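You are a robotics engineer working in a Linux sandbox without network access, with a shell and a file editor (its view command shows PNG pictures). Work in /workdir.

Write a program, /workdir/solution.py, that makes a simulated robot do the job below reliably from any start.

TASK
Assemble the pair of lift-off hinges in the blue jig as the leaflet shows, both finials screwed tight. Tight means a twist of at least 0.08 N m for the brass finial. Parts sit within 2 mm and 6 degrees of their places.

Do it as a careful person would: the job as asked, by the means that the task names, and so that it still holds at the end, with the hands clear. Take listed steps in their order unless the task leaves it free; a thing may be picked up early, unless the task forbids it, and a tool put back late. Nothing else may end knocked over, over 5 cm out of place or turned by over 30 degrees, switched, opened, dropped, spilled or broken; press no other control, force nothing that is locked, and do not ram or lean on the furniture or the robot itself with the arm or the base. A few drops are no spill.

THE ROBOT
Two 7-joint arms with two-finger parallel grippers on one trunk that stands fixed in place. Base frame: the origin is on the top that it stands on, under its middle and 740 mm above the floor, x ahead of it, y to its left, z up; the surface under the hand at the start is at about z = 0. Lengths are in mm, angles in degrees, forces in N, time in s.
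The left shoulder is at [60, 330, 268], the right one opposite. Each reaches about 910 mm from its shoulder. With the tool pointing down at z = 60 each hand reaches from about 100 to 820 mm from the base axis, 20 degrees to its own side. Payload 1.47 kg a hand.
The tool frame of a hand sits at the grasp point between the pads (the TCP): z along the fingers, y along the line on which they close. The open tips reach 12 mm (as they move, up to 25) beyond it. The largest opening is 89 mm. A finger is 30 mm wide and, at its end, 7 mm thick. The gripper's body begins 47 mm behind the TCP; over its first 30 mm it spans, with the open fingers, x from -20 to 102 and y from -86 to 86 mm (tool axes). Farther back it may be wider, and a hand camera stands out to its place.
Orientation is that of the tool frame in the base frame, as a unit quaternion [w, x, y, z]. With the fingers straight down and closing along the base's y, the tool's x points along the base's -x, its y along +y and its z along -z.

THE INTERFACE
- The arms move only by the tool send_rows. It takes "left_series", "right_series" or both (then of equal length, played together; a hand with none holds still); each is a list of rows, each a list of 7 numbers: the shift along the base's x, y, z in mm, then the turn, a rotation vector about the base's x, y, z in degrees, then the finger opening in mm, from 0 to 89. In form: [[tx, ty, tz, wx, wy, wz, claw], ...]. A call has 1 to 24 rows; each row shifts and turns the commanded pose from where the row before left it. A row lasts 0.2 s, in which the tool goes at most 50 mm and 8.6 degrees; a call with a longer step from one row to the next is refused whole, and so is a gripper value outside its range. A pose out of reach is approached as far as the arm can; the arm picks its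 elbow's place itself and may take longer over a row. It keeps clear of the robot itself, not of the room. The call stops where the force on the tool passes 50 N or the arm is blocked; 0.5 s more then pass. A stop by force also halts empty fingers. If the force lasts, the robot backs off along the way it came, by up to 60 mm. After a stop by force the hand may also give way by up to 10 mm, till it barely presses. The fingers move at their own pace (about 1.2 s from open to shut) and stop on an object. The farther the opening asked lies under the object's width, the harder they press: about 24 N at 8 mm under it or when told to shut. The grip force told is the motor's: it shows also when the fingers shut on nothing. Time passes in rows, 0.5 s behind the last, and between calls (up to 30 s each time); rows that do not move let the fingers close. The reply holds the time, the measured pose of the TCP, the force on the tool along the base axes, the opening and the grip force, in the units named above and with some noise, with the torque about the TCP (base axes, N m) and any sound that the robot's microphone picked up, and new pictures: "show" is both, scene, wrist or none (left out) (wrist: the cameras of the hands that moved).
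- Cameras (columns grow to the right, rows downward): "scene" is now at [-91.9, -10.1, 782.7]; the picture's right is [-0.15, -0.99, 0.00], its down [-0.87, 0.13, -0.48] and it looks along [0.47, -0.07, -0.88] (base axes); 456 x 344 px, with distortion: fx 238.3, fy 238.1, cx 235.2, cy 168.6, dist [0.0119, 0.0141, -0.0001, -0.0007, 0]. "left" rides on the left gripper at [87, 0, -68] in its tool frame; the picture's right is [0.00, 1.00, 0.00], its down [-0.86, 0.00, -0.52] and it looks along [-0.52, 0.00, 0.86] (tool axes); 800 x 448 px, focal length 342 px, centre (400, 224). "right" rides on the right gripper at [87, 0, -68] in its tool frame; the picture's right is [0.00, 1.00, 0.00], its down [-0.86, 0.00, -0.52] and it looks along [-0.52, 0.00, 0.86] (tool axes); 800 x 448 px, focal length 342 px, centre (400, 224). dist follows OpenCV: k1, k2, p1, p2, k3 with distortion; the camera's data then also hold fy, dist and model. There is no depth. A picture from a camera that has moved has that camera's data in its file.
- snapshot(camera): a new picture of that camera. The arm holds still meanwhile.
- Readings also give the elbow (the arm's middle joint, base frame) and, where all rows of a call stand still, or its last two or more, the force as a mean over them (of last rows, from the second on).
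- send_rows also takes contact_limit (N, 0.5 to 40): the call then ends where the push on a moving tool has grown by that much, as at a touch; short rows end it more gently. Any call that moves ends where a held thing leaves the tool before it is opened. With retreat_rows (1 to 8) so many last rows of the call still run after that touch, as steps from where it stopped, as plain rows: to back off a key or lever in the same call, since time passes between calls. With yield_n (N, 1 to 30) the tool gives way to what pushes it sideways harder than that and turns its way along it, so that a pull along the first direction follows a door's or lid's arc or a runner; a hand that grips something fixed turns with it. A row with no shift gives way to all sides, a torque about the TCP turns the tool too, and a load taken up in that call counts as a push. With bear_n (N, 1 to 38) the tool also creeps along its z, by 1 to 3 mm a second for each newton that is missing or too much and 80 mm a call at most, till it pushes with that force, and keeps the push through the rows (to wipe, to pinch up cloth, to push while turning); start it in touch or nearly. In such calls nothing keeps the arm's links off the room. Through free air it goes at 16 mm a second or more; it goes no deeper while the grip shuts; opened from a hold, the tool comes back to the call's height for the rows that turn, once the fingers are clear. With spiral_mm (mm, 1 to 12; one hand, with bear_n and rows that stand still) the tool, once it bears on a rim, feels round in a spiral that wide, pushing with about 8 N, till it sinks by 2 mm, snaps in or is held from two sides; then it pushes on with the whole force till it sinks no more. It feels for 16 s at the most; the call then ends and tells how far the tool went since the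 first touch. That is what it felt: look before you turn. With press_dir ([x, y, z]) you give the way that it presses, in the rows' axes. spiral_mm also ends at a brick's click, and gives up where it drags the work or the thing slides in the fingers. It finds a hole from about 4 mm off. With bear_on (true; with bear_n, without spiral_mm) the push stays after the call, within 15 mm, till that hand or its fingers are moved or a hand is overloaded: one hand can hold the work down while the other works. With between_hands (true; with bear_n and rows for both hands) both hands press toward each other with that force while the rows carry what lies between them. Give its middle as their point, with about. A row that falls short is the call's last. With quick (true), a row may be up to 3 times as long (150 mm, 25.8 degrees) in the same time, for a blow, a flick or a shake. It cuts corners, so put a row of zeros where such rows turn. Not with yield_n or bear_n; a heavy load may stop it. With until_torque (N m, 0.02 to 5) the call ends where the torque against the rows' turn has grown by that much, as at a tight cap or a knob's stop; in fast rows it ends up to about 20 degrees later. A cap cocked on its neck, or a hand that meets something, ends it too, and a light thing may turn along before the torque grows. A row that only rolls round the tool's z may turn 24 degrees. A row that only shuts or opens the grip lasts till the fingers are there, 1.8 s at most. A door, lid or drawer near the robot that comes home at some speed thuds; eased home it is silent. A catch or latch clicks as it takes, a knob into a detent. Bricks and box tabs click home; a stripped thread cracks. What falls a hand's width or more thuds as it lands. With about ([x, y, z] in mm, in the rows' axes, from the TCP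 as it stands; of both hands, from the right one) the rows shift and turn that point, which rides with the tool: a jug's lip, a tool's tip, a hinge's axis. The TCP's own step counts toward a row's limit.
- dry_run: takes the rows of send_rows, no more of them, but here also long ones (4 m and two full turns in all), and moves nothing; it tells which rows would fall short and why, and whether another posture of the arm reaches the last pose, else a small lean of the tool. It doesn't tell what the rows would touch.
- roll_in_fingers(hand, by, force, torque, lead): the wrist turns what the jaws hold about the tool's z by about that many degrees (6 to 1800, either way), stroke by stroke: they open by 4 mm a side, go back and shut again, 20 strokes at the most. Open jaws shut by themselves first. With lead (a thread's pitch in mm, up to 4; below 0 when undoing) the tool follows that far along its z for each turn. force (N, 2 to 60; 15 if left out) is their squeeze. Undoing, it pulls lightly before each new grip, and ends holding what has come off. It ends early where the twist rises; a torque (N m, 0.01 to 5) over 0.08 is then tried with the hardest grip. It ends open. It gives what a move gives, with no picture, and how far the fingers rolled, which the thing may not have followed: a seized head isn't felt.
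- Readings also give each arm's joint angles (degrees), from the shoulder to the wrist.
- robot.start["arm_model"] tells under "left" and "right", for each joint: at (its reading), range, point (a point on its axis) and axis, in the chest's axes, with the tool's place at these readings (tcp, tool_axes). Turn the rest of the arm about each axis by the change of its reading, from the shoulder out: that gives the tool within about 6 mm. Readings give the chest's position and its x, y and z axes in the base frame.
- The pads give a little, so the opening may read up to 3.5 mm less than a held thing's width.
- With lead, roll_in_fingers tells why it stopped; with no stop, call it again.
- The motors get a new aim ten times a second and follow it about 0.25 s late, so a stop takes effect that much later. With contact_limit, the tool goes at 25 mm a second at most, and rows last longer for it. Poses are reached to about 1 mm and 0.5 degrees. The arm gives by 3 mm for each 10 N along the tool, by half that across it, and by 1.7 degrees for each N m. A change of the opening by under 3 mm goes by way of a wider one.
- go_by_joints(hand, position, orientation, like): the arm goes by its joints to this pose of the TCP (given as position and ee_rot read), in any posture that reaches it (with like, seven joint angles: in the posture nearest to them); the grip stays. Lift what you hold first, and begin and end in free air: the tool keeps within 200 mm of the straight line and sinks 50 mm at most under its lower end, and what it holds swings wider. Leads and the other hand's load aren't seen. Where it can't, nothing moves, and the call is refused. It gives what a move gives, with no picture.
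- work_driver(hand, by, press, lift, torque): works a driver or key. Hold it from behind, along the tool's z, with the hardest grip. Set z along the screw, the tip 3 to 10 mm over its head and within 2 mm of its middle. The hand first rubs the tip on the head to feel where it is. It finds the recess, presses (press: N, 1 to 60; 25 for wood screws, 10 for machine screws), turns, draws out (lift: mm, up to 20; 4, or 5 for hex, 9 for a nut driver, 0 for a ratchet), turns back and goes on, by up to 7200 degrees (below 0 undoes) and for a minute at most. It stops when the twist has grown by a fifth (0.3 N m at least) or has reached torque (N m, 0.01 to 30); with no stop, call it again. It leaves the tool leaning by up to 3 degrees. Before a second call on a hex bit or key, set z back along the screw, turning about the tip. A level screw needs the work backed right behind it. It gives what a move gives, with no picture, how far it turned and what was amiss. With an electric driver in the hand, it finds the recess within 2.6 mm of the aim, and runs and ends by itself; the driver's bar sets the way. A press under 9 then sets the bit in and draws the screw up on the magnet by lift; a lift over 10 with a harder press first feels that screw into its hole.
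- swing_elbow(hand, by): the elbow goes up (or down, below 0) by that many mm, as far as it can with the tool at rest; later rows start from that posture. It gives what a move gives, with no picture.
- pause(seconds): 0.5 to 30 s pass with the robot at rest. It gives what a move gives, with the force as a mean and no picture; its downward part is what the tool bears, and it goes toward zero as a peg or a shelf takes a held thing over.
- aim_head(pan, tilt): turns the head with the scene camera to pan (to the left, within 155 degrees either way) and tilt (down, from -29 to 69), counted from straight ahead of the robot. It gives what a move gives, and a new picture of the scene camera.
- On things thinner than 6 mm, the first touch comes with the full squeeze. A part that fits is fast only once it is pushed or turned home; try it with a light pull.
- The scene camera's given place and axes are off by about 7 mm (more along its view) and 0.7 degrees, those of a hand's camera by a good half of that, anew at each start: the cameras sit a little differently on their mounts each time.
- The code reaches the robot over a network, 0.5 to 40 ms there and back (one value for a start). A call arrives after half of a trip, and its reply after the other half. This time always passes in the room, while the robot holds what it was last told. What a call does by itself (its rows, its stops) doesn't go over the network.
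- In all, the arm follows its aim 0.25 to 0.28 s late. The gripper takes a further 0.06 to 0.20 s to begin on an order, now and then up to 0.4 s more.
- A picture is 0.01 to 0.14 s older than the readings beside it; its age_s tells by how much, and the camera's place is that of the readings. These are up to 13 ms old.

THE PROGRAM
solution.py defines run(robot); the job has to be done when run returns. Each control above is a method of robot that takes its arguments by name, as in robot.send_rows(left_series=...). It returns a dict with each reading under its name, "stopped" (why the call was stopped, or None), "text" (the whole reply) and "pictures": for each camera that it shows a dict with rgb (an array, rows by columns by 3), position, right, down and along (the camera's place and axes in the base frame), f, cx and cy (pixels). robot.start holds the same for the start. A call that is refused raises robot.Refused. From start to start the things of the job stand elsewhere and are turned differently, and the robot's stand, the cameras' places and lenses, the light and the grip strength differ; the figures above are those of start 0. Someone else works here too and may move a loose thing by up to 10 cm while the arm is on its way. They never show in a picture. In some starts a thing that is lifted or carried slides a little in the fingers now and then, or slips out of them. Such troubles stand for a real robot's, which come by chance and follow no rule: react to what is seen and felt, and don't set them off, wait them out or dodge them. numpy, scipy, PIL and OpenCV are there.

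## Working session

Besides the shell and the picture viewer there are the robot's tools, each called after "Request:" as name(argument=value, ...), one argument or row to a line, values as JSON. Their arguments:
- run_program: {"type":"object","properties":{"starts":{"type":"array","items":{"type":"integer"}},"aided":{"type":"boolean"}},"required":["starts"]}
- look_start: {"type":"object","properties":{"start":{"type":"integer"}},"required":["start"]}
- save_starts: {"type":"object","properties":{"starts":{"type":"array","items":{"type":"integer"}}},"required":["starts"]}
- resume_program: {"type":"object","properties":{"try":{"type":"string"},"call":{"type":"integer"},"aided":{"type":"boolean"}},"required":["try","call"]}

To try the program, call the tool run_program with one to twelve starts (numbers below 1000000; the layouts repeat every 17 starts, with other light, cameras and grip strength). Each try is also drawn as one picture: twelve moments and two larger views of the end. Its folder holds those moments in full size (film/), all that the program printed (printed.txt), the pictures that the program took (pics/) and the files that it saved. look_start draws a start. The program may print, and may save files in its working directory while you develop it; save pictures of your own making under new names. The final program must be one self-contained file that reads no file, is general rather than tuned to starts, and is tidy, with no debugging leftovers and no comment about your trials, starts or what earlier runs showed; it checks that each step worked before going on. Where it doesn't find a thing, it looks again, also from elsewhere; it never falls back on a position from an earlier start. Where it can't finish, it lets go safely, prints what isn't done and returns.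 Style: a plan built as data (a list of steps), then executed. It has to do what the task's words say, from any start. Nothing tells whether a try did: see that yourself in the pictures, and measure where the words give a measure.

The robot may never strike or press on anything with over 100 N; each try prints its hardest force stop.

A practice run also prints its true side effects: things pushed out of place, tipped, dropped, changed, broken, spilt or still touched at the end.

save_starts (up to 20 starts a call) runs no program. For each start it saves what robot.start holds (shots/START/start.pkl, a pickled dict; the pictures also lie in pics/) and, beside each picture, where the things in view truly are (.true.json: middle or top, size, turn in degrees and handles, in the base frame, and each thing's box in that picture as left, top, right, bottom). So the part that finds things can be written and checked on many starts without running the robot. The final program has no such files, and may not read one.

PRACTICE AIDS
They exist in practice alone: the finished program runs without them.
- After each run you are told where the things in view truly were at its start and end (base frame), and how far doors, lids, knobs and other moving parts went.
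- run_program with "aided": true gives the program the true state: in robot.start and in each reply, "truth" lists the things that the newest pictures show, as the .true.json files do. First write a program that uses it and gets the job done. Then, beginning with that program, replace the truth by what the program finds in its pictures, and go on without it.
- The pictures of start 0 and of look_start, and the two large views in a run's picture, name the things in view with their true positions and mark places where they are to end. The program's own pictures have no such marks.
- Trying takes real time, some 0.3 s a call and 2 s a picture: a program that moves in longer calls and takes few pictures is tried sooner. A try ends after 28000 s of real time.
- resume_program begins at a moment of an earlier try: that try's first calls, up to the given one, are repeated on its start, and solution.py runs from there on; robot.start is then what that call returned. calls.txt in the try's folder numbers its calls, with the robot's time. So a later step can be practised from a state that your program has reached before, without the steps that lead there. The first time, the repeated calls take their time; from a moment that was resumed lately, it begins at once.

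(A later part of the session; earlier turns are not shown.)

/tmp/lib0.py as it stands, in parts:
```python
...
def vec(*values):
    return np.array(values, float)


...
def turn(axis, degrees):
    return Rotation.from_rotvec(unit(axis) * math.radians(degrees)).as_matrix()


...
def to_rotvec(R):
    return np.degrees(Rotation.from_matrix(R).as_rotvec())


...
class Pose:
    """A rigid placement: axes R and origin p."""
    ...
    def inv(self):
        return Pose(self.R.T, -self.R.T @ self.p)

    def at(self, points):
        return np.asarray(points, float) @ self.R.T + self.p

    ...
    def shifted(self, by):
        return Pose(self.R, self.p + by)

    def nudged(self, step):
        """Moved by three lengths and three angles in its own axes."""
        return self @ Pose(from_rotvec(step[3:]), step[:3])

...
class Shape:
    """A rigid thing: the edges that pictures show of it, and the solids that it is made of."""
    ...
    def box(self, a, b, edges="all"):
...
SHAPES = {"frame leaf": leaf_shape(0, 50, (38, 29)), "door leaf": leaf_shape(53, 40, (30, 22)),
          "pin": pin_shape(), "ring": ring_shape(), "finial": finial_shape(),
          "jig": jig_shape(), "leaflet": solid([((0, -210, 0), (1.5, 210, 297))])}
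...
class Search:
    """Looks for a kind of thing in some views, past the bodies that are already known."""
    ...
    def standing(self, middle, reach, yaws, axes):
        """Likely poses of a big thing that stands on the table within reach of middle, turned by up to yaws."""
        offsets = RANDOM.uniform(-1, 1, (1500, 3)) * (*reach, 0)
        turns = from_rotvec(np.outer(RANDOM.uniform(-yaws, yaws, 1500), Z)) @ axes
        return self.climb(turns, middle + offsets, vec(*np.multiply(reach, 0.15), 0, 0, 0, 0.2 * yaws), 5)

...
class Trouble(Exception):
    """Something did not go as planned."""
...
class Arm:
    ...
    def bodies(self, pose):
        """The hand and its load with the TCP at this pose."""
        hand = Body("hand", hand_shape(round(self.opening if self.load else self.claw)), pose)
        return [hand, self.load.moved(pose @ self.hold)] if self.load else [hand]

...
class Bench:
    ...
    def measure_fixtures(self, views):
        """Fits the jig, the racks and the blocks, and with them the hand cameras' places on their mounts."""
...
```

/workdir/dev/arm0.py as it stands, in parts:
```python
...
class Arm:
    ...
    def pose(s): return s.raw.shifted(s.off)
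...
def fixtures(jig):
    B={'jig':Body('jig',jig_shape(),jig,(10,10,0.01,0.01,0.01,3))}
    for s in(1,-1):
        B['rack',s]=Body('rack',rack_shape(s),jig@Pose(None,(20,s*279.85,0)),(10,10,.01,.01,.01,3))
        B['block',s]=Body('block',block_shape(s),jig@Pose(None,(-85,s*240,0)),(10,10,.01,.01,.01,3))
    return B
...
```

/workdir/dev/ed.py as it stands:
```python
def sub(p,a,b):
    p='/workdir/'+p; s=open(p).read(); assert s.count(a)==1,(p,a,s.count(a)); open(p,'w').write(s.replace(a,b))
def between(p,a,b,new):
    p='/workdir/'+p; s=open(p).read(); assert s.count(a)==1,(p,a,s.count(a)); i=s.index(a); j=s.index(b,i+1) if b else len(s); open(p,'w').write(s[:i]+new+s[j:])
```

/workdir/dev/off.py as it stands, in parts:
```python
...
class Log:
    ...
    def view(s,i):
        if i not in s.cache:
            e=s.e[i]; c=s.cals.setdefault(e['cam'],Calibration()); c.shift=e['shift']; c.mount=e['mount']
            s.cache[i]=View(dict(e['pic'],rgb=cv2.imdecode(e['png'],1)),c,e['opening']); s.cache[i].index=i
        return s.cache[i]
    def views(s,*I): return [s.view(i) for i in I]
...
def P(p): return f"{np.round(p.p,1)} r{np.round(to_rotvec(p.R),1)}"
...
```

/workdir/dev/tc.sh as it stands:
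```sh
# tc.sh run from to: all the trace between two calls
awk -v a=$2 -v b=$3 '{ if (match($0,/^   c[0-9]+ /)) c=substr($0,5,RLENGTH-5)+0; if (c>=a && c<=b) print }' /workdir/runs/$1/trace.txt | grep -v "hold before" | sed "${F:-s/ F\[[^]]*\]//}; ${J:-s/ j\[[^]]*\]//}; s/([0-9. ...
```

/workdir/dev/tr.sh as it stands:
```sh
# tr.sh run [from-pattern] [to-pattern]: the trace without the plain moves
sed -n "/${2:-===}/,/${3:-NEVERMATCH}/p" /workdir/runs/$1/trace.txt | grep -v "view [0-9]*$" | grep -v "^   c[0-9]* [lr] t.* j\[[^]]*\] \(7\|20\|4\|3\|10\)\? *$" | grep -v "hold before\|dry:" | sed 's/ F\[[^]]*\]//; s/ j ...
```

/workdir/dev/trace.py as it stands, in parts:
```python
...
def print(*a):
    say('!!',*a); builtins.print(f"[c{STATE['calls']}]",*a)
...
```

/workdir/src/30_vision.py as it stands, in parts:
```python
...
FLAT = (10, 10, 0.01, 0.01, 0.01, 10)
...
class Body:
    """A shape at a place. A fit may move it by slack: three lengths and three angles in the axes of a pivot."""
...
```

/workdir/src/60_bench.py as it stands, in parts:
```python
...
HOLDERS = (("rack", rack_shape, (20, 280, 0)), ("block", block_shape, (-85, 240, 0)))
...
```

```bash
cd /workdir && export W=150; J='s/xx//' sh dev/tc.sh 028_start39 236 256 | grep -v "view [0-9]*$"; echo ----; J='s/xx//' sh dev/tc.sh 028_start39 308 316 | grep -v "view [0-9]*$"; echo ---; J='s/xx//' sh dev/tc.sh 028_start45 290 335 | grep -v "view [0-9]*$"
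```

```text
c236 r n1 p[331. -30.2 107.8] y90 l0 e[0.5 0. 0.5] w16.9 j[46, -1, 2, 140, 0, 41, -43] 
c237 r n5 p[329.4 -29.5 174.3] y90 l0 e[-1.1 0.7 2. ] w16.9 j[45, -9, 3, 136, 1, 53, -43] 
hinge aside [0.3 0.1 0. ] 
judge [45] door leaf mid [330.5 -19.9 60.1] tilt 0.0 az 132 sup 0.86 merit 0.73 moved [-0.1 0.2 0.1]
=== seat ['right door leaf'] c238 real 375
- take
dry: row 16: joint 2, 4 at its end; short by 24.0 mm and 0.0 degrees; another posture of the arm reaches the last p
dry: row 16: joint 2, 4 at its end; short by 25.0 mm and 0.0 degrees; another posture of the arm reaches the last p
c241 r n1 p[329.5 -28.9 173.9] y90 l0 e[-1. 1.3 1.6] w88.8 j[45, -8, 3, 136, 1, 53, -43] 
c243 r n15 p[ 278.1 -503.8 323.3] y90 l0 e[-1.9 -3.5 3.3] w88.8 j[22, -55, -36, 133, -29, 96, -94] 
dry: row 15: the arm would meet the robot's body; short by 22.0 mm and 5.0 degrees; no clear posture reaches the la
dry: row 15: joint 2, 7 at its end; short by 6.0 mm and 4.0 degrees; no clear posture reaches the last pose from he
dry: row 8: the arm would meet the robot's body; short by 25.0 mm and 0.0 degrees; no clear posture reaches the las
dry: row 9: joint 2, 7 at its end; short by 4.0 mm and 5.0 degrees; no clear posture reaches the last pose from her
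dry: row 15: the arm would meet the robot's body; short by 32.0 mm and 7.0 degrees; no clear posture reaches the la
dry: row 19: joint 2, 7 at its end; short by 7.0 mm and 4.0 degrees; no clear posture reaches the last pose from he
dry: row 15: the arm would meet the robot's body; short by 32.0 mm and 7.0 degrees; no clear posture reaches the la
dry: row 19: joint 2, 7 at its end; short by 13.0 mm and 7.0 degrees; no clear posture reaches the last pose from h
dry: row 15: the arm would meet the robot's body; short by 29.0 mm and 7.0 degrees; no clear posture reaches the la
dry: row 18: joint 2, 7 at its end; short by 5.0 mm and 2.0 degrees; no clear posture reaches the last pose from he
!! seat: no arm finds a way there
- find right door leaf
c254 r n1 p[ 278. -503.8 323.3] y90 l0 e[-2. -3.5 3.3] w88.8 j[22, -55, -36, 133, -29, 96, -94] 
c256 r n19 p[ 182.2 -428. 99.3] y210 l15 e[ 1.3 -0.4 -0.7] w88.8 j[-20, -46, -20, 173, -16, 68, 6] 
----
c316 l n1 p[279.8 380.2 319.5] y90 l0 e[-0.1 -0.1 0.2] w88.7 j[-10, -51, -1, 142, -1, 89, -101] 
---
c316 r n4 p[ 107.7 -450.7 155.5] y202 l15 e[ 0.4 1.4 -0.7] w31.5 j[-11, -78, -36, 169, -34, 102, 5] 
c318 r n17 p[ 280.1 -519.9 319.7] y90 l0 e[ 0.1 0.1 -0.3] w31.5 j[46, -72, -42, 130, -43, 110, -78] 
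- hand_over
c321 r n22 p[377.3 -19.8 220.1] y230 l60 e[-0.9 1.4 -2.6] w31.5 j[61, 15, -46, 118, 60, 94, 42] 
c322 l n1 p[281.7 379.3 318.7] y90 l0 e[ 1.7 -0.7 -1.3] w23.5 j[-18, -50, 4, 142, 3, 89, -106] 
c324 l n10 p[288.7 86.9 324.6] y50 l45 e[ 0.3 -1. 0.7] w23.5 j[14, -72, 25, 164, 50, 48, -120] 
hold after [27.9 24.2 12.7] r[ 52.2 -60.1 -68. ] [54, 55] sup 0.79 mid [349. 1.5 222.1] tilt 46.4 | true [349, 1, 222] yaw 46.0 tilt 46 
c327 r n1 p[377.2 -20. 220.3] y230 l60 e[-1. 1.2 -2.4] w31.5 j[61, 14, -46, 118, 60, 94, 42] 
c328 l n4 p[313.2 61.8 285.1] y49 l46 e[ 1.7 -0.8 -2.5] w23.5 j[17, -58, 30, 165, 61, 34, -128] 
hold after [27.8 24.2 12.9] r[ 52.1 -60.1 -68.2] [56, 57, 55] sup 0.78 mid [348.6 1.5 222.3] tilt 46.5 | true [349, 2, 222] yaw 46.0 tilt 46 
c331 r n1 p[377.2 -19.9 219.9] y230 l60 e[-1. 1.3 -2.8] w31.5 j[61, 15, -46, 118, 60, 94, 42] 
c332 l n4 p[321.5 51.1 272.5] y49 l46 e[ 1.2 -0.3 -1.2] w23.5 j[17, -53, 33, 164, 66, 29, -131] 7 
c333 l n6 p[333.2 34. 251.6] y50 l46 e[-0.9 -0.6 -1.4] w23.5 j[18, -43, 36, 161, 73, 20, -136] 7 
clasp left use 0 cost 0.00 hold [26. -0. 96.5] r[ 0. 180. 0.]
c334 l n1 p[333.8 34.2 252. ] y50 l46 e[-0.3 -0.4 -1. ] w2.9 j[18, -43, 36, 161, 73, 20, -137] 
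c335 r n1 p[377.1 -19.9 219.9] y230 l60 e[-1.1 1.3 -2.8] w45.3 j[61, 15, -46, 118, 60, 94, 42] 
```

```bash
cd /workdir && export W=130; n=$(grep -n "^!! seat: no arm" runs/028_start39/trace.txt | tail -1 | cut -d: -f1); sed -n "$((n-62)),$((n+30))p" runs/028_start39/trace.txt | grep -v "view [0-9]*$" | sed 's/ F\[[^]]*\]//; s/  */ /g; s/; short by.*//; s/dry: row [0-9]*:/dry:/' | uniq -c | cut -c5-150; echo; n=$(grep -n "^!! seat: no arm" runs/028_start45/trace.txt | tail -1 | cut -d: -f1); sed -n "$((n-44)),$((n+2))p" runs/028_start45/trace.txt | grep -v "view [0-9]*$" | sed 's/ F\[[^]]*\]//; s/  */ /g; s/; short by.*//; s/dry: row [0-9]*:/dry:/' | uniq -c | cut -c5-150
```

```text
  1 - find right door leaf
  1  c254 r t327.3 n1 p[ 278. -503.8 323.3] y90 l0 e[-2. -3.5 3.3] w88.8 j[22, -55, -36, 133, -29, 96, -94] 
  1  c256 r t331.9 n19 p[ 182.2 -428. 99.3] y210 l15 e[ 1.3 -0.4 -0.7] w88.8 j[-20, -46, -20, 173, -16, 68, 6] 
  1  c259 r t335.7 n16 p[ 152.1 -470.1 102.6] y120 l20 e[ 0.3 -1.9 2.6] w88.8 j[-19, -82, -68, 170, -46, 85, -90] 
  1  c262 r t341.0 n23 p[ 175.9 -431.5 102.1] y270 l15 e[-0.8 -1.5 2.1] w88.8 j[-41, -53, -16, 177, -3, 67, 42] 
  1  judge [46, 48, 47] door leaf mid [ 176.5 -425. 5.3] tilt 89.7 az 47 sup 0.77 merit 0.75 moved [-0.1 0.2 -0. ]
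  1  spot [ 181. -422. 14.] [46, 48, 47] door leaf mid [ 176.5 -425. 5.3] tilt 89.7 az 47 sup 0.77 merit 0.75
  1  recognise True door leaf mid [ 176.5 -425. 5.3] tilt 89.7 az 47 | true [177.0, -425.0, 5.0] yaw 137.0 tilt 90 (1.5s)
  1 - take
  3  dry: the arm would meet the robot's body
  1  c267 r t372.8 n3 p[ 177.1 -433.5 156.2] y270 l15 e[ 0.4 -3.5 1.5] w51.5 j[-41, -59, -14, 170, -2, 79, 44] 
  1  c268 r t374.4 n1 p[ 177.5 -433.1 156.7] y270 l15 e[ 0.8 -3.1 2. ] w88.8 j[-40, -58, -14, 170, -1, 79, 44] 
  1  c271 r t380.6 n25 p[ 281.5 -502.7 322. ] y90 l0 e[ 1.5 -2.4 2. ] w88.8 j[23, -55, -37, 133, -30, 96, -93] 
  1  dry: the arm would meet the robot's body
  1  dry: joint 2, 7 at its end
  1  c275 r t383.4 n1 p[ 281.5 -502.7 321.8] y90 l0 e[ 1.5 -2.4 1.8] w0.1 j[23, -55, -37, 133, -30, 96, -93] 
  1  c276 r t388.6 n23 p[ 242.3 -415.9 75.1] y238 l20 e[ 1.9 -1.1 0.2] w0.1 j[-18, -36, -29, 174, 1, 48, 16] 
  1  approach right use 4 cost 1.7 open 0 stroke [-10.34 -3.76 0. ] room 8.0 (30.7s)
  1  judge [49] door leaf mid [ 176.4 -424.8 5.3] tilt 89.7 az 47 sup 0.75 merit 0.71 moved [-0.1 0.2 0. ]
  1  c278 r t390.6 n6 p[ 240.7 -417.6 49.4] y237 l20 e[ 0.4 -3.1 1.5] w0.1 j[-16, -29, -32, 175, 3, 40, 12] 7 
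  1  c279 r t391.7 n3 p[ 240.6 -414.4 36.5] y237 l20 e[0.3 0.1 0.6] w0.1 j[-13, -26, -34, 176, 5, 36, 10] 7 
  1  c280 r t393.3 n5 p[ 240.5 -415.1 29.2] y237 l20 e[ 0.2 -0.6 -0.7] w0.1 j[-11, -23, -36, 176, 7, 34, 8] 6 
  1  c281 r t394.6 n4 p[ 229.5 -418.8 30.9] y237 l20 e[-0.4 -0.6 1. ] w0.1 j[-15, -25, -35, 177, 4, 35, 8] 12 
  1  c282 r t395.4 n1 p[ 234. -417.8 29.7] y237 l20 e[ 0.3 -0.9 -0.2] w0.1 j[-13, -24, -35, 177, 5, 34, 8] 
  1  c283 r t397.3 n7 p[ 233.7 -417.6 65.1] y237 l20 e[ 0. -0.7 0.2] w0.1 j[-20, -35, -30, 176, 0, 46, 14] 20 
  1 - find right door leaf
  1  c284 r t398.6 n4 p[ 232.5 -416.6 156.4] y237 l20 e[-1.2 0.3 0.1] w0.1 j[-23, -52, -23, 168, 0, 70, 20] 
  1  c285 r t400.6 n1 p[ 232.9 -416.7 156.6] y237 l20 e[-0.8 0.2 0.3] w88.8 j[-23, -51, -23, 167, 1, 70, 20] 
  1  c287 r t402.9 n8 p[ 170.2 -432.5 99.7] y210 l15 e[ 0.9 -1.3 -0.3] w88.8 j[-22, -49, -22, 174, -18, 70, 5] 
  1  c290 r t406.8 n16 p[ 139.8 -472.5 102. ] y120 l20 e[-1. -0.4 2. ] w88.8 j[-21, -85, -68, 170, -48, 89, -91] 
  1  c294 r t413.2 n26 p[ 137.6 -476.9 165.3] y300 l15 e[-0.9 -0.8 0.3] w88.8 j[-58, -59, -18, 168, -3, 78, 55] 
  1  judge [50, 51, 52] door leaf mid [ 169.8 -427.8 5.9] tilt 89.6 az 45 sup 0.77 merit 0.75 moved [ 4.1 1.3 -0.3]
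  1  spot [ 174. -425. 14.] [50, 51, 52] door leaf mid [ 169.8 -427.8 5.9] tilt 89.6 az 45 sup 0.77 merit 0.75
  1  recognise True door leaf mid [ 169.8 -427.8 5.9] tilt 89.6 az 45 | true [169.0, -428.0, 5.0] yaw 136.0 tilt 90 (1.4s)
  1 - take
  2  dry: the arm would meet the robot's body
  1  c298 r t415.7 n1 p[ 137.6 -476.9 165.3] y300 l15 e[-0.9 -0.8 0.3] w88.8 j[-58, -59, -18, 168, -3, 78, 55] 
  1  c301 r t422.7 n29 p[ 278.5 -503.9 320. ] y90 l0 e[-1.5 -3.6 0. ] w88.8 j[22, -55, -36, 134, -29, 95, -94] 
  1  dry: the arm would meet the robot's body
  1  dry: joint 2, 7 at its end
  1  dry: the arm would meet the robot's body
  1  dry: joint 2, 7 at its end
  1  dry: the arm would meet the robot's body
  1  dry: joint 2, 7 at its end
  1  dry: the arm would meet the robot's body
  1  dry: joint 2, 7 at its end
  1  dry: the arm would meet the robot's body
  1  dry: joint 2, 7 at its end
  1  dry: the arm would meet the robot's body
  1  dry: joint 2, 7 at its end
  1  dry: the arm would meet the robot's body
  1  dry: joint 2, 7 at its end
  1 !! seat: no arm finds a way there
  1  c316 l t427.3 n1 p[279.8 380.2 319.5] y90 l0 e[-0.1 -0.1 0.2] w88.7 j[-10, -51, -1, 142, -1, 89, -101] 
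  1  c318 l t429.1 n6 p[288.1 295.5 280.2] y90 l25 e[-2.3 0.5 0.2] w88.3 j[-5, -50, -8, 150, 19, 85, -103] 
  1  c321 l t431.6 n9 p[335.4 77. 174. ] y50 l12 e[-0.3 -1.1 -1. ] w88.7 j[15, -15, 21, 141, 21, 56, -107] 
  1  c324 l t434.8 n13 p[285.9 174.6 170.1] y135 l10 e[-0.7 1.1 0.1] w88.4 j[4, -52, 29, 165, 32, 57, -36] 
  1  c327 l t437.1 n8 p[241.6 131.8 279.6] y180 l15 e[-0.4 2.1 -0.4] w88.4 j[-4, -72, 38, 149, 32, 82, 15] 
  1  c330 l t439.1 n7 p[263.3 -21.6 261.8] y215 l15 e[0.2 0.7 1.8] w88.4 j[-28, -63, 66, 121, 42, 87, 59] 
  1  c333 l t441.3 n8 p[299.5 188.9 190.6] y255 l20 e[1. 3.4 0.6] w88.6 j[-33, -74, 62, 148, 40, 84, 71] 
  1  c336 l t446.6 n23 p[279. 381.1 318.8] y90 l0 e[-1. 1.1 -1.2] w88.6 j[3, -52, -10, 142, -8, 90, -93] 
  1  c337 r t447.4 n1 p[ 278.3 -503.8 319.8] y90 l0 e[-1.7 -3.5 -0.2] w88.8 j[22, -55, -36, 134, -29, 95, -94] 
  1  c339 r t449.1 n6 p[ 286.3 -435.6 280.1] y90 l25 e[-3.9 -0.1 0.1] w88.8 j[26, -58, -48, 138, -14, 91, -93] 
  1  c342 r t451.6 n9 p[ 332.7 -215.4 176. ] y50 l12 e[-3. 3.2 1. ] w88.8 j[58, -36, -41, 151, -13, 62, -99] 
  1  c345 r t454.8 n13 p[ 288. -316.1 169.6] y135 l10 e[-1.8 -2.1 -0.4] w88.8 j[17, -62, -21, 171, -14, 62, -34] 
  1  c348 r t457.1 n8 p[ 304.9 -271.6 282.1] y180 l15 e[-4.8 -1.3 2.1] w88.8 j[10, -62, 5, 156, 1, 70, 13] 
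  1  c351 r t459.1 n7 p[ 260.5 -119.3 259.2] y215 l15 e[-2.6 -1.1 -0.8] w88.8 j[5, -53, 40, 146, 18, 74, 65] 
  1  c354 r t461.4 n8 p[ 295.1 -326.5 186. ] y255 l20 e[-3.3 -0.4 -4. ] w88.8 j[-16, -58, 33, 165, 9, 65, 76] 
  1  judge [64, 61, 60, 59, 62] door leaf mid [ 169.8 -427.6 5.7] tilt 90.0 az 45 sup 0.80 merit 0.78 moved [ 0.1 0.2 -0.2]
  1  spot [ 177. -415. 19.] [64, 61, 60, 59, 62] door leaf mid [ 169.8 -427.6 5.7] tilt 90.0 az 45 sup 0.80 merit 0.78
  1  recognise True door leaf mid [ 169.8 -427.6 5.7] tilt 90.0 az 45 | true [169.0, -428.0, 5.0] yaw 136.0 tilt 90 (3.6s)

  1  c245 r t329.0 n7 p[290.6 -27.6 261.7] y44 l31 e[-0.2 -0.4 -1.3] w23.6 j[45, -41, 8, 158, 6, 32, -87] 7 
  1  clasp right use 0 cost 0.00 hold [26. 0. 96.5] r[ 0. 180. 0.]
  1  c246 r t330.3 n1 p[290.8 -27.3 261.8] y44 l31 e[ 0. -0.1 -1.2] w3.1 j[46, -41, 8, 158, 6, 32, -87] 
  1  c247 l t331.4 n1 p[326.2 16.5 212.2] y230 l60 e[ 0.6 -1.4 -1.9] w44.3 j[-23, 4, 45, 130, 54, 80, 46] 
  1  c248 l t333.1 n6 p[359.8 56.4 241.8] y230 l60 e[ 0.8 -1.3 -2.4] w44.3 j[-26, 5, 41, 124, 49, 88, 47] 
  1  hold before [26.2 0. 95.5] r[ -0. -179.9 0. ]
  1  hold after [26.2 -0.6 95.6] r[ 0.2 -179.8 -0.4] [49, 50] sup 0.77 mid [298.9 -3. 222.6] tilt 30.8 | true [299.0, -2.0, 222.0] yaw -43.0 tilt 
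  1  c251 l t335.2 n1 p[359.7 56.4 242.6] y230 l60 e[ 0.7 -1.3 -1.6] w88.5 j[-26, 4, 41, 124, 49, 88, 47] 
  1  c253 l t340.2 n22 p[282.1 378.6 318.7] y90 l0 e[ 2.1 -1.4 -1.3] w88.5 j[-18, -50, 4, 142, 3, 89, -106] 
  1 - carry_to_station
  1  c255 r t342.9 n10 p[ 330.3 -130.5 169.2] y90 l0 e[ 0.5 -0.5 -1.5] w2.8 j[28, -22, 9, 149, 3, 53, -56] 
  1  drift door leaf 51 49 0.32
  1  hold before [26.2 -0.6 95.6] r[ 0.2 -179.8 -0.4]
  1  hold after [26.2 -0.5 95.6] r[ 0.3 -179.8 -0.4] [51] sup 0.72 mid [ 330.1 -120.7 123.4] tilt 0.2 | true [330.0, -120.0, 123.0] yaw -90.0 tilt
  1  hinge aside [ 0.2 -0.6 0. ] (0.0s)
  1  c257 r t344.2 n3 p[ 330.1 -133.6 155.7] y90 l0 e[ 0.1 0. -2. ] w2.8 j[28, -21, 8, 150, 3, 51, -57] 7 
  1  c258 r t345.2 n2 p[ 330. -133.5 147.1] y90 l0 e[ 0. 0.1 -0.6] w2.8 j[28, -20, 9, 151, 3, 49, -57] 7 
  1  c259 r t345.9 n1 p[ 329. -130.3 144.4] y90 l0 e[-1. 0.3 0.7] w2.8 j[28, -20, 9, 152, 4, 48, -56] 7 
  1  c260 r t347.8 n6 p[ 330. -130.5 131.9] y90 l0 e[ 0. 0.1 -0.8] w2.8 j[28, -18, 9, 152, 3, 45, -56] 10 
  1  c261 r t350.3 n10 p[ 330.6 -129.1 106.1] y90 l0 e[0.9 1. 0.9] w2.8 j[28, -14, 9, 153, 3, 40, -56] 10 
  1  short 0.4 off [0.9 1. 0.4] (0.0s)
  1  c262 r t351.4 n1 p[ 330.6 -129.2 104.8] y90 l0 e[ 0.9 0.9 -0.4] w16.7 j[28, -14, 9, 154, 3, 40, -56] 
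  1  c263 r t353.0 n5 p[ 330.5 -129.7 170.3] y90 l0 e[0.8 0.4 0.1] w16.7 j[28, -22, 8, 149, 4, 53, -57] 
  1  hinge aside [-0.3 0.1 0. ] (0.0s)
  1  judge [52] door leaf mid [ 329.8 -119.9 58. ] tilt 0.0 az 148 sup 0.72 merit 0.64 moved [ 0.5 0.1 -2. ]
  1 === seat ['right door leaf'] c264 real 423
  1 - take
  1  c266 r t354.8 n1 p[ 330.7 -129.6 170.1] y90 l0 e[ 1. 0.5 -0.1] w44.0 j[28, -22, 8, 149, 4, 53, -57] 
  1  c268 r t363.1 n33 p[ 106.5 -449.5 73.3] y202 l16 e[-0.4 1.6 0.6] w44.0 j[-30, -62, -37, 181, -39, 76, -6] 
  1  approach right use 1 cost 1.8 open 44 stroke None room 8.0 (0.2s)
  1  judge [53] door leaf mid [ 80.7 -448.9 5.5] tilt 89.6 az 158 sup 0.77 merit 0.75 moved [-0. -0.1 0. ]
  1  c270 r t365.0 n6 p[ 108.4 -449.2 45.3] y202 l16 e[ 1.5 1.9 -0.4] w44.0 j[-18, -63, -58, 181, -56, 78, 5] 7 
  1  c271 r t366.1 n3 p[ 106. -451.5 33.6] y202 l15 e[-0.9 -0.4 -0.1] w44.0 j[-16, -63, -65, 181, -64, 78, 7] 7 
  1  c272 r t368.1 n7 p[ 107.3 -452.1 26.9] y202 l15 e[ 0.4 -1. 3.2] w44.0 j[-14, -60, -68, 181, -65, 75, 8] 6 TOUCH 
  1  c273 r t368.9 n1 p[ 107.3 -452. 26.9] y202 l15 e[ 0. 0.1 -0.7] w44.0 j[-14, -60, -68, 181, -65, 75, 8] 
  1  clasp right use 1 cost 1.83 hold [29.3 23.8 12.5] r[ 52.2 -61.5 -68. ]
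  1  c274 r t370.0 n1 p[ 107.4 -452.5 28. ] y202 l15 e[ 0.1 -0.4 0.4] w31.5 j[-14, -61, -67, 181, -65, 76, 8] 
  1  c275 r t371.9 n7 p[ 106.7 -452.3 62.5] y202 l15 e[-0.6 -0.2 -0.1] w31.5 j[-17, -70, -56, 180, -54, 85, 5] 20 
  1 - hand_over
  1 !! seat: no arm finds a way there
  1  c316 r t375.8 n4 p[ 107.7 -450.7 155.5] y202 l15 e[ 0.4 1.4 -0.7] w31.5 j[-11, -78, -36, 169, -34, 102, 5] 
  1  c318 r t379.7 n17 p[ 280.1 -519.9 319.7] y90 l0 e[ 0.1 0.1 -0.3] w31.5 j[46, -72, -42, 130, -43, 110, -78] 
```

```bash
cd /workdir && export W=170; sh dev/tr.sh 028_start42 "=== make_room" "=== seat" | grep -v "judge\|spot" | head -50
```

```text
=== make_room ['left finial'] c45 real 156
=== make_room ['right finial'] c45 real 160
- take
 approach right use 4 cost 2.1 open 0 stroke [-24.9 -2.18 0. ] room 8.0 
 c52 r t83.2 n4 p[ 465.4 -344.3 33.4] y176 l42 e[-1. 0. 0.3] w0.2 6 
 c53 r t85.6 n9 p[ 440.9 -346.2 33.8] y176 l42 e[-0.5 0.3 0.7] w0.2 12 
- find right finial
 recognise True finial mid [ 425. -339.3 8.3] tilt 90.0 az 38 | true [424, -340, 8] yaw 129.0 tilt 90 
- take
!! make_room: no arm finds a way there
- find right finial
 recognise True finial mid [ 424.6 -339.4 8.7] tilt 89.8 az 38 | true [424, -340, 8] yaw 129.0 tilt 90 
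- take
 approach right use 3 cost 4.0 open 25 stroke None room 4.9 
 c103 r t175.0 n7 p[ 416.5 -351.3 29.8] y135 l51 e[-0. -0.1 2.8] w24.8 6 TOUCH 
 clasp right use 3 cost 3.98 hold [-17.4 -1.8 14.6] r[-35.8 27.4 -70.7]
- set_down
 c110 r t187.7 n16 p[186.1 -80.5 29.7] y76 l51 e[-0.4 0.7 9.9] w17.4 2.5 TOUCH 
- find right finial
 recognise True finial mid [178.2 -67.1 8.3] tilt 90.0 az 106 | true [178, -68, 8] yaw -166.0 tilt 90 
=== make_room ['left door leaf'] c124 real 396
=== make_room ['right door leaf'] c124 real 397
- take
 approach right use 4 cost 1.7 open 0 stroke [11.57 13.79 0. ] room 8.0 
 c132 r t251.4 n4 p[ 391.3 -461.3 32.1] y210 l26 e[-0.7 -0.1 0.2] w0.2 6 
 c133 r t253.2 n6 p[ 402. -448.5 32. ] y210 l26 e[-1.6 -1.1 0.1] w0.2 12 
- find right door leaf
 recognise True door leaf mid [ 441.5 -404.9 5.5] tilt 89.6 az -118 | true [441, -405, 5] yaw -28.0 tilt 90 
- take
 approach right use 3 cost 2.0 open 65 stroke None room 8.0 
 c155 r t304.3 n7 p[ 437. -414.3 21.8] y298 l0 e[ 0.7 -0.2 5.1] w56.3 6 TOUCH 
 c156 r t305.1 n1 p[ 436. -414.2 20. ] y298 l0 e[-1. 0.1 -3.7] w64.7 stopped in row 1 (right hand): the held thing left the tool; the commanded pose is now the measured o
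!! make_room: stopped in row 1 (right hand): the held thing left the tool; the commanded pose is now the measured one
- find right door leaf
 recognise True door leaf mid [ 441.3 -405. 6. ] tilt 90.1 az -118 | true [441, -405, 5] yaw -28.0 tilt 90 
- take
 approach right use 3 cost 1.9 open 65 stroke None room 8.0 
 c179 r t360.6 n7 p[ 437.4 -413.2 20.1] y298 l0 e[0.7 0.6 3.3] w64.8 6 TOUCH 
 clasp right use 3 cost 1.87 hold [-59.9 15.7 11.9] r[-76.4 64.2 -76.6]
- set_down
 c187 r t377.3 n16 p[ 479.6 -435.1 23.4] y88 l0 e[-0.1 0.4 10.5] w47.6 2.5 TOUCH 
- find right door leaf
 recognise True door leaf mid [ 480.3 -444.4 5.7] tilt 89.7 az 91 | true [480, -445, 5] yaw -178.0 tilt 90 
=== seat ['left frame leaf'] c201 real 590
```

```bash
cd /workdir && export W=170; sh dev/tr.sh 028_start39 "=== screw" "=== check" | grep -v "judge\|spot\|side view\|^- " | sed "s/'time.*'fingers/'fingers/" | cut -c1-150 | head -70; F='s/xx//' sh dev/tc.sh 028_start41 186 196 | cut -c1-140
```

```text
=== screw ['left finial'] c441 real 691
 approach right use 0 cost 0.0 open 34 stroke None room 8.0 
!! screw: the left finial is not where it was
 recognise True finial mid [268. 17.1 8.3] tilt 90.0 az 92 | true [267, 16, 9] yaw -178.0 tilt 90 
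 approach left use 3 cost 2.1 open 28 stroke None room 4.7 
 c467 l t662.4 n7 p[268.2 25.5 28.7] y92 l39 e[0.3 1.6 3. ] w28.7 6 TOUCH 
 clasp left use 3 cost 2.07 hold [ 2.3 0.1 29.4] r[ 97.1 -96.3 -46.1]
 c478 l t673.8 n16 p[204.1 -65.1 29. ] y93 l39 e[-0.9 -2.1 9.8] w16.8 2.5 TOUCH 
 recognise True finial mid [204.8 -72.5 8.3] tilt 89.7 az 93 | true [204, -73, 8] yaw -177.0 tilt 90 
 approach left use 2 cost 1.2 open 34 stroke None room 8.0 
 c504 l t715.8 n7 p[203.8 -52.9 25.3] y93 l60 e[0.6 1. 2.7] w33.6 6 TOUCH 
 clasp left use 2 cost 1.23 hold [ 0.3 0. 36.9] r[-110.4 -110.4 29.6]
 c511 l t728.9 n16 p[190.6 -86. 32.5] y123 l30 e[ 0.4 -0.6 9.7] w16.9 2.5 TOUCH 
 recognise True finial mid [180.5 -71.2 12.9] tilt 0.2 az -10 | true [180, -71, 13] yaw -157.0 tilt 0 
 approach right use 0 cost 0.0 open 34 stroke None room 8.0 
 c534 r t764.6 n4 p[180.4 -73. 33.6] y120 l0 e[-0.1 -1.7 -0. ] w33.4 6 
 clasp right use 0 cost 0.00 hold [ 0. -0. 34.] r[ 0. 180. 0.]
 hold after [ 0.1 0. 34. ] r[ -0. 179.9 -0. ] [91] sup 0.79 mid [180.8 -71.7 12.9] tilt 0.3 | true [181, -72, 13] yaw -156.0 tilt 0 
 drift finial 92 91 2.27
 hold after [ 0.5 0.2 34.7] r[ -0. 178.3 -0.2] [94, 93] sup 0.76 mid [333.1 -5.4 150.4] tilt 1.7 | true [333, -6, 149] yaw -124.0 tilt 0 
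 hinge aside [-0.2 -0.1 0. ] 
 c551 r t784.6 n12 p[330.2 -6.5 145.4] y90 l2 e[ 0.1 -0.6 9.7] w16.6 5 TOUCH 
 short 5.7 off [-0.1 -0.7 5.7] 
 roll 552 {'stopped': None, 'fingers rolled': 720, 'strokes': 5} [330.3, -5.9, 147.2]
 roll 553 {'stopped': 'the grip shut on nothing', 'fingers rolled': 510, 'strokes': 4} [330.2, -6.2, 155.2]
 hinge aside [-0.1 0.5 -0. ] 
 recognise True finial mid [330.2 -3.8 118.4] tilt 0.0 az -20 | true [330, -4, 118] yaw 55.0 tilt 0 
!! screw: the left finial is not tight
 recognise True finial mid [330.7 -4. 118.6] tilt 0.1 az -75 | true [401, -329, 13] yaw 118.0 tilt 0 
 recognise True finial mid [ 401.2 -329. 13.5] tilt 0.3 az 159 | true [401, -329, 13] yaw 118.0 tilt 0 
 approach right use 0 cost 0.0 open 34 stroke None room 8.0 
 c611 r t936.9 n5 p[331.2 -4.6 139.9] y180 l0 e[ 0.5 -0.8 0.5] w33.0 6 
 clasp right use 0 cost 0.00 hold [ 0. -0. 34.] r[ 0. 180. 0.]
 hold after [-0.8 -0. 34.5] r[ 0. -179.9 -0. ] [111] sup 0.76 mid [330.6 -4.4 118.6] tilt 0.0 | true [330, -4, 118] yaw 55.0 tilt 0 
 roll 614 {'stopped': 'the twist at the wrist rose to the torque asked for', 'fingers rolled': 2, 'strokes': 2} [331.1, -4.7, 139.8]
 hinge aside [-0.4 -0.1 0. ] 
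 recognise True finial mid [330.2 -4.4 118.7] tilt 0.1 az 23 | true [330, -4, 118] yaw 56.0 tilt 0 
=== screw ['right finial'] c625 real 971
 approach right use 0 cost 0.0 open 34 stroke None room 6.2 
 c632 r t972.8 n5 p[ 399.9 -328.3 33.3] y180 l0 e[-0.7 0.8 -0.9] w33.0 6 
 clasp right use 0 cost 0.00 hold [ 0. -0. 34.] r[ 0. 180. 0.]
 hold after [ 1.1 0. 33. ] r[ 0. -179.9 0. ] [116] sup 0.70 mid [ 400.9 -328.3 13.5] tilt 0.3 | true [401, -328, 13] yaw 118.0 tilt 2 
!! screw: the right finial has slipped out of the right hand
 recognise True finial mid [ 330. -248.4 8.3] tilt 90.0 az 119 | true [330, -249, 8] yaw -151.0 tilt 90 
 approach right use 3 cost 2.9 open 34 stroke None room 5.4 
 c656 r t1035.0 n7 p[ 327.1 -245.3 29.4] y247 l14 e[ 0.4 -0.7 3.2] w33.3 6 TOUCH 
 clasp right use 3 cost 2.90 hold [22.3 -1.4 17.5] r[ 64.3 -60.1 -88.4]
!! screw: the right finial has slipped out of the right hand
 unwind left from [281. 380. 319.] [63.1, -74.3, -33.8, 137.5, -34.9, 110.3, -50.3]
 unwound c686 t1071.7 [-10.6, -50.7, -1.3, 141.5, -1.1, 89.2, -101.5] None 
 recognise True finial mid [ 306.5 -315.3 8.3] tilt 90.0 az 100 | true [306, -315, 9] yaw -170.0 tilt 90 
 approach right use 4 cost 2.4 open 0 stroke [-13.34 36.65 0. ] room 4.1 
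 c711 r t1124.4 n5 p[ 300.2 -336.3 30.2] y180 l8 e[0.7 0.6 0.8] w0.0 6 
 c712 r t1127.8 n14 p[ 285.7 -301.1 29.9] y180 l8 e[-0.5 -0.9 0.5] w0.0 12 
 recognise True finial mid [ 303.5 -284. 8.3] tilt 90.0 az 65 | true [303, -284, 8] yaw 155.0 tilt 90 
 approach right use 4 cost 3.0 open 0 stroke [-12.5 -21.65 0. ] room 8.0 
 c733 r t1184.1 n5 p[ 308.2 -267.1 37.9] y112 l31 e[-1.4 0.6 -1.5] w0.2 6 
 c734 r t1186.4 n9 p[ 296.1 -289. 38.8] y112 l31 e[-1. 0.3 -0.6] w0.2 12 
 recognise True finial mid [ 294.4 -303.5 8.3] tilt 90.0 az 66 | true [294, -304, 8] yaw 156.0 tilt 90 
 approach right use 3 cost 1.8 open 23 stroke None room 3.6 
 c756 r t1235.4 n7 p[ 294.5 -300.7 26. ] y114 l4 e[-0.8 0.2 3.6] w24.0 6 TOUCH 
 clasp right use 3 cost 1.80 hold [-15.1 0. 19.2] r[72.2 72. 67.3]
 c763 r t1246.3 n16 p[ 206.3 -167.1 27. ] y84 l4 e[ 1.2 0.3 11. ] w16.3 2.5 TOUCH 
 recognise True finial mid [ 207.1 -169.9 8.4] tilt 89.7 az 96 | true [207, -170, 8] yaw -174.0 tilt 90 
 approach left use 2 cost 1.2 open 34 stroke None room 8.0 
 c787 l t1282.7 n8 p[ 203.7 -151.5 25.5] y96 l60 e[-1. -0.5 2.8] w33.0 6 
 clasp left use 2 cost 1.23 hold [ 0.3 0. 36.9] r[-110.4 -110.4 29.6]
!! screw: the right finial has slipped out of the left hand
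 recognise True finial mid [ 131. -171.4 12.7] tilt 0.3 az 4 | true [131, -171, 13] yaw -50.0 tilt 0 
 approach left use 0 cost 0.0 open 34 stroke None room 8.0 
c186 view 45
c188 r n15 p[ 277.8 -381.4 317. ] y90 l0 e[-2.2 -1.4 -3. ] F[0.3, 0.3, -0.4] w88.8 
side view 45 from [-171. 27. 165.] 
c189 l n1 p[327.3 174.4 152.2] y90 l0 e[-2.8 -0.8 -0.6] F[0, -0.5, -0.4] w2.6 
c190 view 46
hold after [28. 0.1 99.6] r[ -0.1 178.1 0.1] [46, 45] sup 0.80 mid [326.9 166.1 103.2] tilt 2.2 | true [327, 166, 103] yaw 90.0 tilt 2 
hinge aside [0. 0. 0.] 
c191 l n2 p[329.2 176.6 142.7] y90 l2 e[-0.9 -0.3 -0.9] F[0, -0.3, -2.4] w2.6 7 
c192 l n2 p[331.1 177.7 133.6] y90 l2 e[ 1. 0.8 -0. ] F[0.4, -1.1, -1.1] w2.6 7 
c193 l n1 p[330.4 176.6 130.8] y90 l2 e[ 0.3 -0.3 1.2] F[0, -1.5, 0.3] w2.6 7 
c194 l n6 p[330.8 176.2 130.6] y90 l2 e[ 0.7 -0.7 12. ] F[-0.1, -1, 0.8] w2.6 10 TOUCH 
short 22.0 off [ 0.7 -0.7 22. ] 
c195 l n7 p[329.9 176.3 165.8] y90 l2 e[-0.9 0.1 0.2] F[0, 0.4, -1.8] w2.6 20 
!! seat: the left frame leaf does not enter
- carry_to_station
```

```bash
cd /workdir/dev && cat > h4.py <<'E'
from off import *
import lib0
L=Log('028_start40')
V=L.views(*range(1,13))
for c in L.cals.values(): c.mount=np.zeros(6)
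_fit=lib0.fit
def fit(bodies,views,reaches,**k):
    for r in reaches if 0 else [reaches]:
        print('  from',P(bodies[0].pose)); _fit(bodies,views,r,**k); print(r,P(bodies[0].pose),round(bodies[0].support,2),[c.mount for c in L.cals.values()])
lib0.fit=fit
for y in (-120,-110,-130):
    for c in L.cals.values(): c.mount=np.zeros(6)
    b=Bench(); b.jig=Pose(None,(330,y,0))
    try: b.measure_fixtures(V)
    except Trouble as e: print(e)
E
python3 h4.py | cut -c1-220
```

```text
  from [ 329.3 -105.4    0. ] r[ 0.   0.  -1.9]
(16, 12, 8, 6, 4) [ 330.  -120.6   -0. ] r[0. 0. 0.] 0.68 [array([ 0.08,  1.14,  2.66, -0.24,  0.39,  0.11]), array([ 2.26,  4.68,  4.43, -0.03,  0.3 , -0.2 ])]
  from [ 330.  -120.6   -0. ] r[0. 0. 0.]
(3, 2, 2) [ 330.  -120.7    0. ] r[0. 0. 0.] 0.74 [array([ 1.19,  1.01,  3.18, -0.22,  0.17,  0.07]), array([ 2.18,  4.36,  4.96, -0.06,  0.31, -0.21])]
  from [ 329.2 -105.5    0. ] r[ 0.   0.  -1.8]
(16, 12, 8, 6, 4) [ 330.1 -120.7    0. ] r[-0.  0.  0.] 0.7 [array([ 0.56,  1.14,  2.93, -0.21,  0.29,  0.09]), array([ 2.13,  4.69,  4.42, -0.03,  0.32, -0.19])]
  from [ 330.1 -120.7    0. ] r[-0.  0.  0.]
(3, 2, 2) [ 330.  -120.7    0. ] r[-0.  0.  0.] 0.74 [array([ 1.18,  1.  ,  3.18, -0.22,  0.17,  0.07]), array([ 2.17,  4.36,  4.96, -0.06,  0.32, -0.21])]
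  from [ 330.6 -103.4    0. ] r[ 0.   0.  -2.1]
(16, 12, 8, 6, 4) [ 329.9 -116.2    0. ] r[0. 0. 0.] 0.57 [array([-0.72,  1.16,  2.58, -0.26,  0.56,  0.19]), array([ 3.23,  5.69,  2.65,  0.07,  0.1 , -0.24])]
  from [ 329.9 -116.2    0. ] r[0. 0. 0.]
(3, 2, 2) [ 330.1 -116.5    0. ] r[0. 0. 0.] 0.56 [array([ 0.36,  1.03,  2.85, -0.25,  0.35,  0.11]), array([ 2.82,  4.41,  3.59, -0.12,  0.18, -0.23])]
```

```bash
cd /workdir && python3 - <<'E'
import sys; sys.path.insert(0,'/workdir/dev')
from ed import *
between('src/60_bench.py','    def measure_fixtures(self, views):','    def measure_leaflet','''    def measure_fixtures(self, views):
        """Fits the jig, the racks and the blocks, and with them the hand cameras' places on their mounts."""
        layout = [("jig", SHAPES["jig"], vec(0, 0, 0))]
        layout += [(kind, shape(side), place * vec(1, side, 1)) for kind, shape, place in HOLDERS for side in (1, -1)]
        plates, calibrations = Shape(), list(dict.fromkeys(view.calibration for view in views))
        for _, shape, place in layout:
            plates.box(*(shape.boxes[0] + place), "top")

        def fitted(pose, mounts, reaches):
            for calibration, mount in zip(calibrations, mounts):
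                calibration.mount = mount
            whole = Body("jig", plates, Pose(pose.R, pose.p * (1, 1, 0)), FLAT)
            fit([whole], views, reaches, calibrations=calibrations, spacing=5)
            bodies = [Body(kind, shape, whole.pose @ Pose(None, place), np.divide(FLAT, 5)) for kind, shape, place in layout]
            fit(bodies, views, (3, 2, 2), calibrations=calibrations, spacing=3)
            return np.mean([body.support for body in bodies]), bodies, [calibration.mount for calibration in calibrations]

        rough = Search("jig", views, self.posts).standing(self.jig.at(SHAPES["jig"].middle), (40, 40), 10, self.jig.R)[0]
        best = fitted(rough, np.zeros((2, 6)), (16, 12, 8, 6, 4))
        for shift in (5 * Y, -5 * Y, 5 * X, -5 * X, 12 * Y, -12 * Y):
            again = fitted(best[1][0].pose.shifted(shift), np.divide(best[2], 2), (12, 8, 6, 4))
            best = max(best, again, key=lambda result: result[0])
        support, self.fixtures, _ = fitted(best[1][0].pose, best[2], ())
        self.jig = self.fixtures[0].pose
        if support < 0.55:
            raise Trouble("the pictures do not show the jig clearly")

''')
E
sed -n '/^def fit(/,/^    for reach/p' src/30_vision.py | head -12
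```

```text
def fit(bodies, views, reaches=(6, 4, 2, 2), others=(), calibrations=(), spacing=2.0, depth_slack=0.001):
    """Moves the bodies, and corrects the given calibrations, till outlines lie on the pictures' edges.

    With depth_slack, a body may look as large in each view as if it were that much nearer or farther.
    """
    slack = np.concatenate([body.slack for body in bodies] + [(3, 3, 3, 0.5, 0.5, 0.5)] * len(calibrations)
                           + [[depth_slack] * len(views)])
    size, stiffness, degree = len(slack), 1 / slack ** 2, math.pi / 180
    starts = [body.pose @ body.pivot for body in bodies]
    for reach in reaches:
```

```bash
cd /workdir && python3 - <<'E'
import sys; sys.path.insert(0,'/workdir/dev')
from ed import *
sub('src/60_bench.py',"support, self.fixtures, _ = fitted(best[1][0].pose, best[2], ())","support, self.fixtures, _ = fitted(best[1][0].pose, best[2], (3,))")
sub('src/30_vision.py',"[(3, 3, 3, 0.5, 0.5, 0.5)]","[(3, 3, 6, 0.5, 0.5, 0.5)]")
E
cd dev; cat > h4.py <<'E'
from off import *
import sys,re
rng=np.random.default_rng(int(sys.argv[1]))
runs=[os.path.basename(r) for r in sorted(glob.glob('/workdir/runs/028*')+glob.glob('/workdir/runs/027*')+glob.glob('/workdir/runs/022*'))][int(sys.argv[1])%2::2]
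for run in runs:
    L=Log(run); V=L.views(*range(1,13)); J=Pose(*L.d['fixtures'][0]); true=vec(round(J.p[0],-1),round(J.p[1],-1),0)
    old={id(c):c.mount for c in L.cals.values()}; new={id(c):rng.normal(size=6)*(3,3,7,.35,.35,.35) for c in L.cals.values()}
    for v in V:
        c=v.calibration; v.given=v.given.nudged(old[id(c)])@Pose().nudged(new[id(c)]).inv()
    for c in L.cals.values(): c.mount=np.zeros(6)
    b=Bench(); b.jig=Pose(turn(Z,rng.normal()*2),true+rng.normal(size=3)*(10,10,0)); t=time.process_time()
    try: b.measure_fixtures(V)
    except Trouble as e: print(e)
    print(run,(b.jig.p-true).round(1)[:2],round(to_rotvec(b.jig.R)[2],2),[round(float(f.support),2) for f in b.fixtures],[(c.mount-new[id(c)]).round(1)[:3] for c in L.cals.values()],round(time.process_time()-t),flush=True)
E
export OMP_NUM_THREADS=1 OPENBLAS_NUM_THREADS=1; python3 h4.py 0 > /tmp/o1 & sleep 2; python3 h4.py 1 > /tmp/o2; wait; cat /tmp/o1 /tmp/o2 | sed 's/array//g; s/  */ /g' | cut -c1-150
```

```text
022_start0 [-0.2 -0.5] -0.01 [0.86, 0.75, 0.73, 0.81, 0.76] [([-0., -0., 0.]), ([-0., -0., -0.])] 8
022_start4 [-0.2 -0.1] -0.04 [0.83, 0.75, 0.76, 0.84, 0.83] [([ 0. , 0.1, -0.1]), ([-0. , -0.1, 0.1])] 8
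022_start6 [-0.3 -0.3] -0.06 [0.78, 0.78, 0.73, 0.89, 0.81] [([ 0. , -0. , 0.1]), ([-0. , -0.1, -0. ])] 8
027_start0 [-0.1 -0.5] -0.02 [0.85, 0.75, 0.73, 0.79, 0.74] [([-0., 0., -0.]), ([ 0. , 0. , -0.1])] 8
027_start13 [-0. -0.6] 0.08 [0.8, 0.79, 0.75, 0.83, 0.78] [([ 0. , -0. , 0.2]), ([-0.1, 0. , 0.1])] 8
028_start35 [-0.2 -0.3] -0.02 [0.78, 0.75, 0.75, 0.8, 0.83] [([0. , 0.1, 0.1]), ([-0.1, -0.1, 0. ])] 8
028_start38 [-0. -0.2] -0.02 [0.84, 0.74, 0.79, 0.81, 0.79] [([-0. , 0.1, -0.2]), ([0., 0., 0.])] 8
028_start40 [ 0. -0.5] 0.03 [0.65, 0.65, 0.57, 0.72, 0.71] [([ 0.9, -0. , -0.2]), ([-0.8, -0.4, 0.5])] 8
028_start42 [0.1 0.1] -0.05 [0.84, 0.79, 0.78, 0.88, 0.81] [([ 0.1, 0.1, -0.2]), ([ 0. , -0. , 0.1])] 8
028_start45 [-0.5 -0.1] 0.02 [0.77, 0.76, 0.72, 0.77, 0.78] [([-0. , 0.1, 0.1]), ([-0.1, -0. , 0.1])] 8
028_start48 [-0.1 -0.5] -0.02 [0.82, 0.8, 0.72, 0.85, 0.83] [([-0.1, 0.1, 0.1]), ([-0.1, -0.1, -0. ])] 10
022_start3 [ 0.1 -0.1] 0.01 [0.78, 0.77, 0.75, 0.79, 0.8] [([0., 0., 0.]), ([-0., -0., 0.])] 8
022_start5 [-0.2 -0. ] -0.02 [0.73, 0.7, 0.69, 0.88, 0.83] [([-0.7, -0.5, 1.2]), ([-0.2, -0.4, 1. ])] 7
022_start9 [0.2 0.1] -0.04 [0.78, 0.75, 0.73, 0.84, 0.78] [([ 0.1, -0.1, 0. ]), ([0.1, 0.1, 0.1])] 8
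027_start10 [-0.2 -0.2] -0.04 [0.84, 0.75, 0.74, 0.8, 0.74] [([-0., 0., 0.]), ([-0., 0., -0.])] 8
027_start2 [ 0.2 -0.2] -0.01 [0.88, 0.81, 0.78, 0.83, 0.83] [([ 0. , -0. , 0.1]), ([-0. , -0.1, 0.1])] 8
028_start37 [-0.2 -0.5] 0.02 [0.73, 0.75, 0.64, 0.81, 0.79] [([-0. , 0.1, -0. ]), ([-0.1, -0.1, 0.1])] 8
028_start39 [ 0.4 -0.2] -0.01 [0.88, 0.78, 0.82, 0.87, 0.88] [([ 0. , 0.1, -0.1]), ([-0., -0., 0.])] 8
028_start41 [ 0. -0.2] -0.02 [0.81, 0.77, 0.77, 0.84, 0.8] [([ 0.1, -0. , -0.1]), ([0.1, 0.1, 0. ])] 8
028_start43 [ 0. -0.2] -0.01 [0.81, 0.75, 0.76, 0.85, 0.83] [([0. , 0.1, 0.1]), ([0.1, 0. , 0.1])] 8
028_start46 [ 0.1 -0.3] 0.0 [0.75, 0.71, 0.7, 0.78, 0.73] [([ 0. , 0.1, -0. ]), ([-0.1, -0.1, 0.1])] 9
028_start50 [0.3 0.1] -0.02 [0.83, 0.75, 0.79, 0.86, 0.83] [([ 0.1, -0. , -0.1]), ([-0.1, -0.1, -0.2])] 8
```

```bash
cd /workdir/dev; cat > h5.py <<'E'
from off import *
for run in ('028_start40','022_start5'):
  for dy in (0,-12,12):
    L=Log(run); V=L.views(*range(1,13)); J=Pose(*L.d['fixtures'][0]); true=vec(round(J.p[0],-1),round(J.p[1],-1),0)
    for c in L.cals.values(): c.mount=np.zeros(6)
    b=Bench(); b.jig=Pose(None,true+dy*Y); b.measure_fixtures(V)
    print(run,(b.jig.p-true).round(1)[:2],[round(float(f.support),2) for f in b.fixtures],[(c.mount).round(1)[:3] for c in L.cals.values()],flush=True)
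E
python3 h5.py | sed 's/array//g; s/  */ /g'
```

```text
028_start40 [-0. -0.7] [0.74, 0.66, 0.62, 0.76, 0.75] [([1.2, 1. , 3.2]), ([2.1, 4.4, 5. ])]
028_start40 [-0. -0.7] [0.74, 0.66, 0.62, 0.77, 0.75] [([1.1, 1. , 3.2]), ([2.1, 4.4, 4.9])]
028_start40 [-0. -0.7] [0.74, 0.66, 0.62, 0.76, 0.75] [([1.2, 1. , 3.2]), ([2.2, 4.4, 5. ])]
022_start5 [-0.1 -0.4] [0.82, 0.73, 0.76, 0.8, 0.78] [([-0. , 0.9, -7.7]), ([-1.6, -1.7, -2. ])]
022_start5 [-0.1 -0.4] [0.82, 0.73, 0.76, 0.8, 0.78] [([-0. , 1. , -7.7]), ([-1.6, -1.7, -2.1])]
022_start5 [-0.1 -0.4] [0.82, 0.73, 0.76, 0.8, 0.78] [([-0. , 1. , -7.7]), ([-1.6, -1.7, -2. ])]
```

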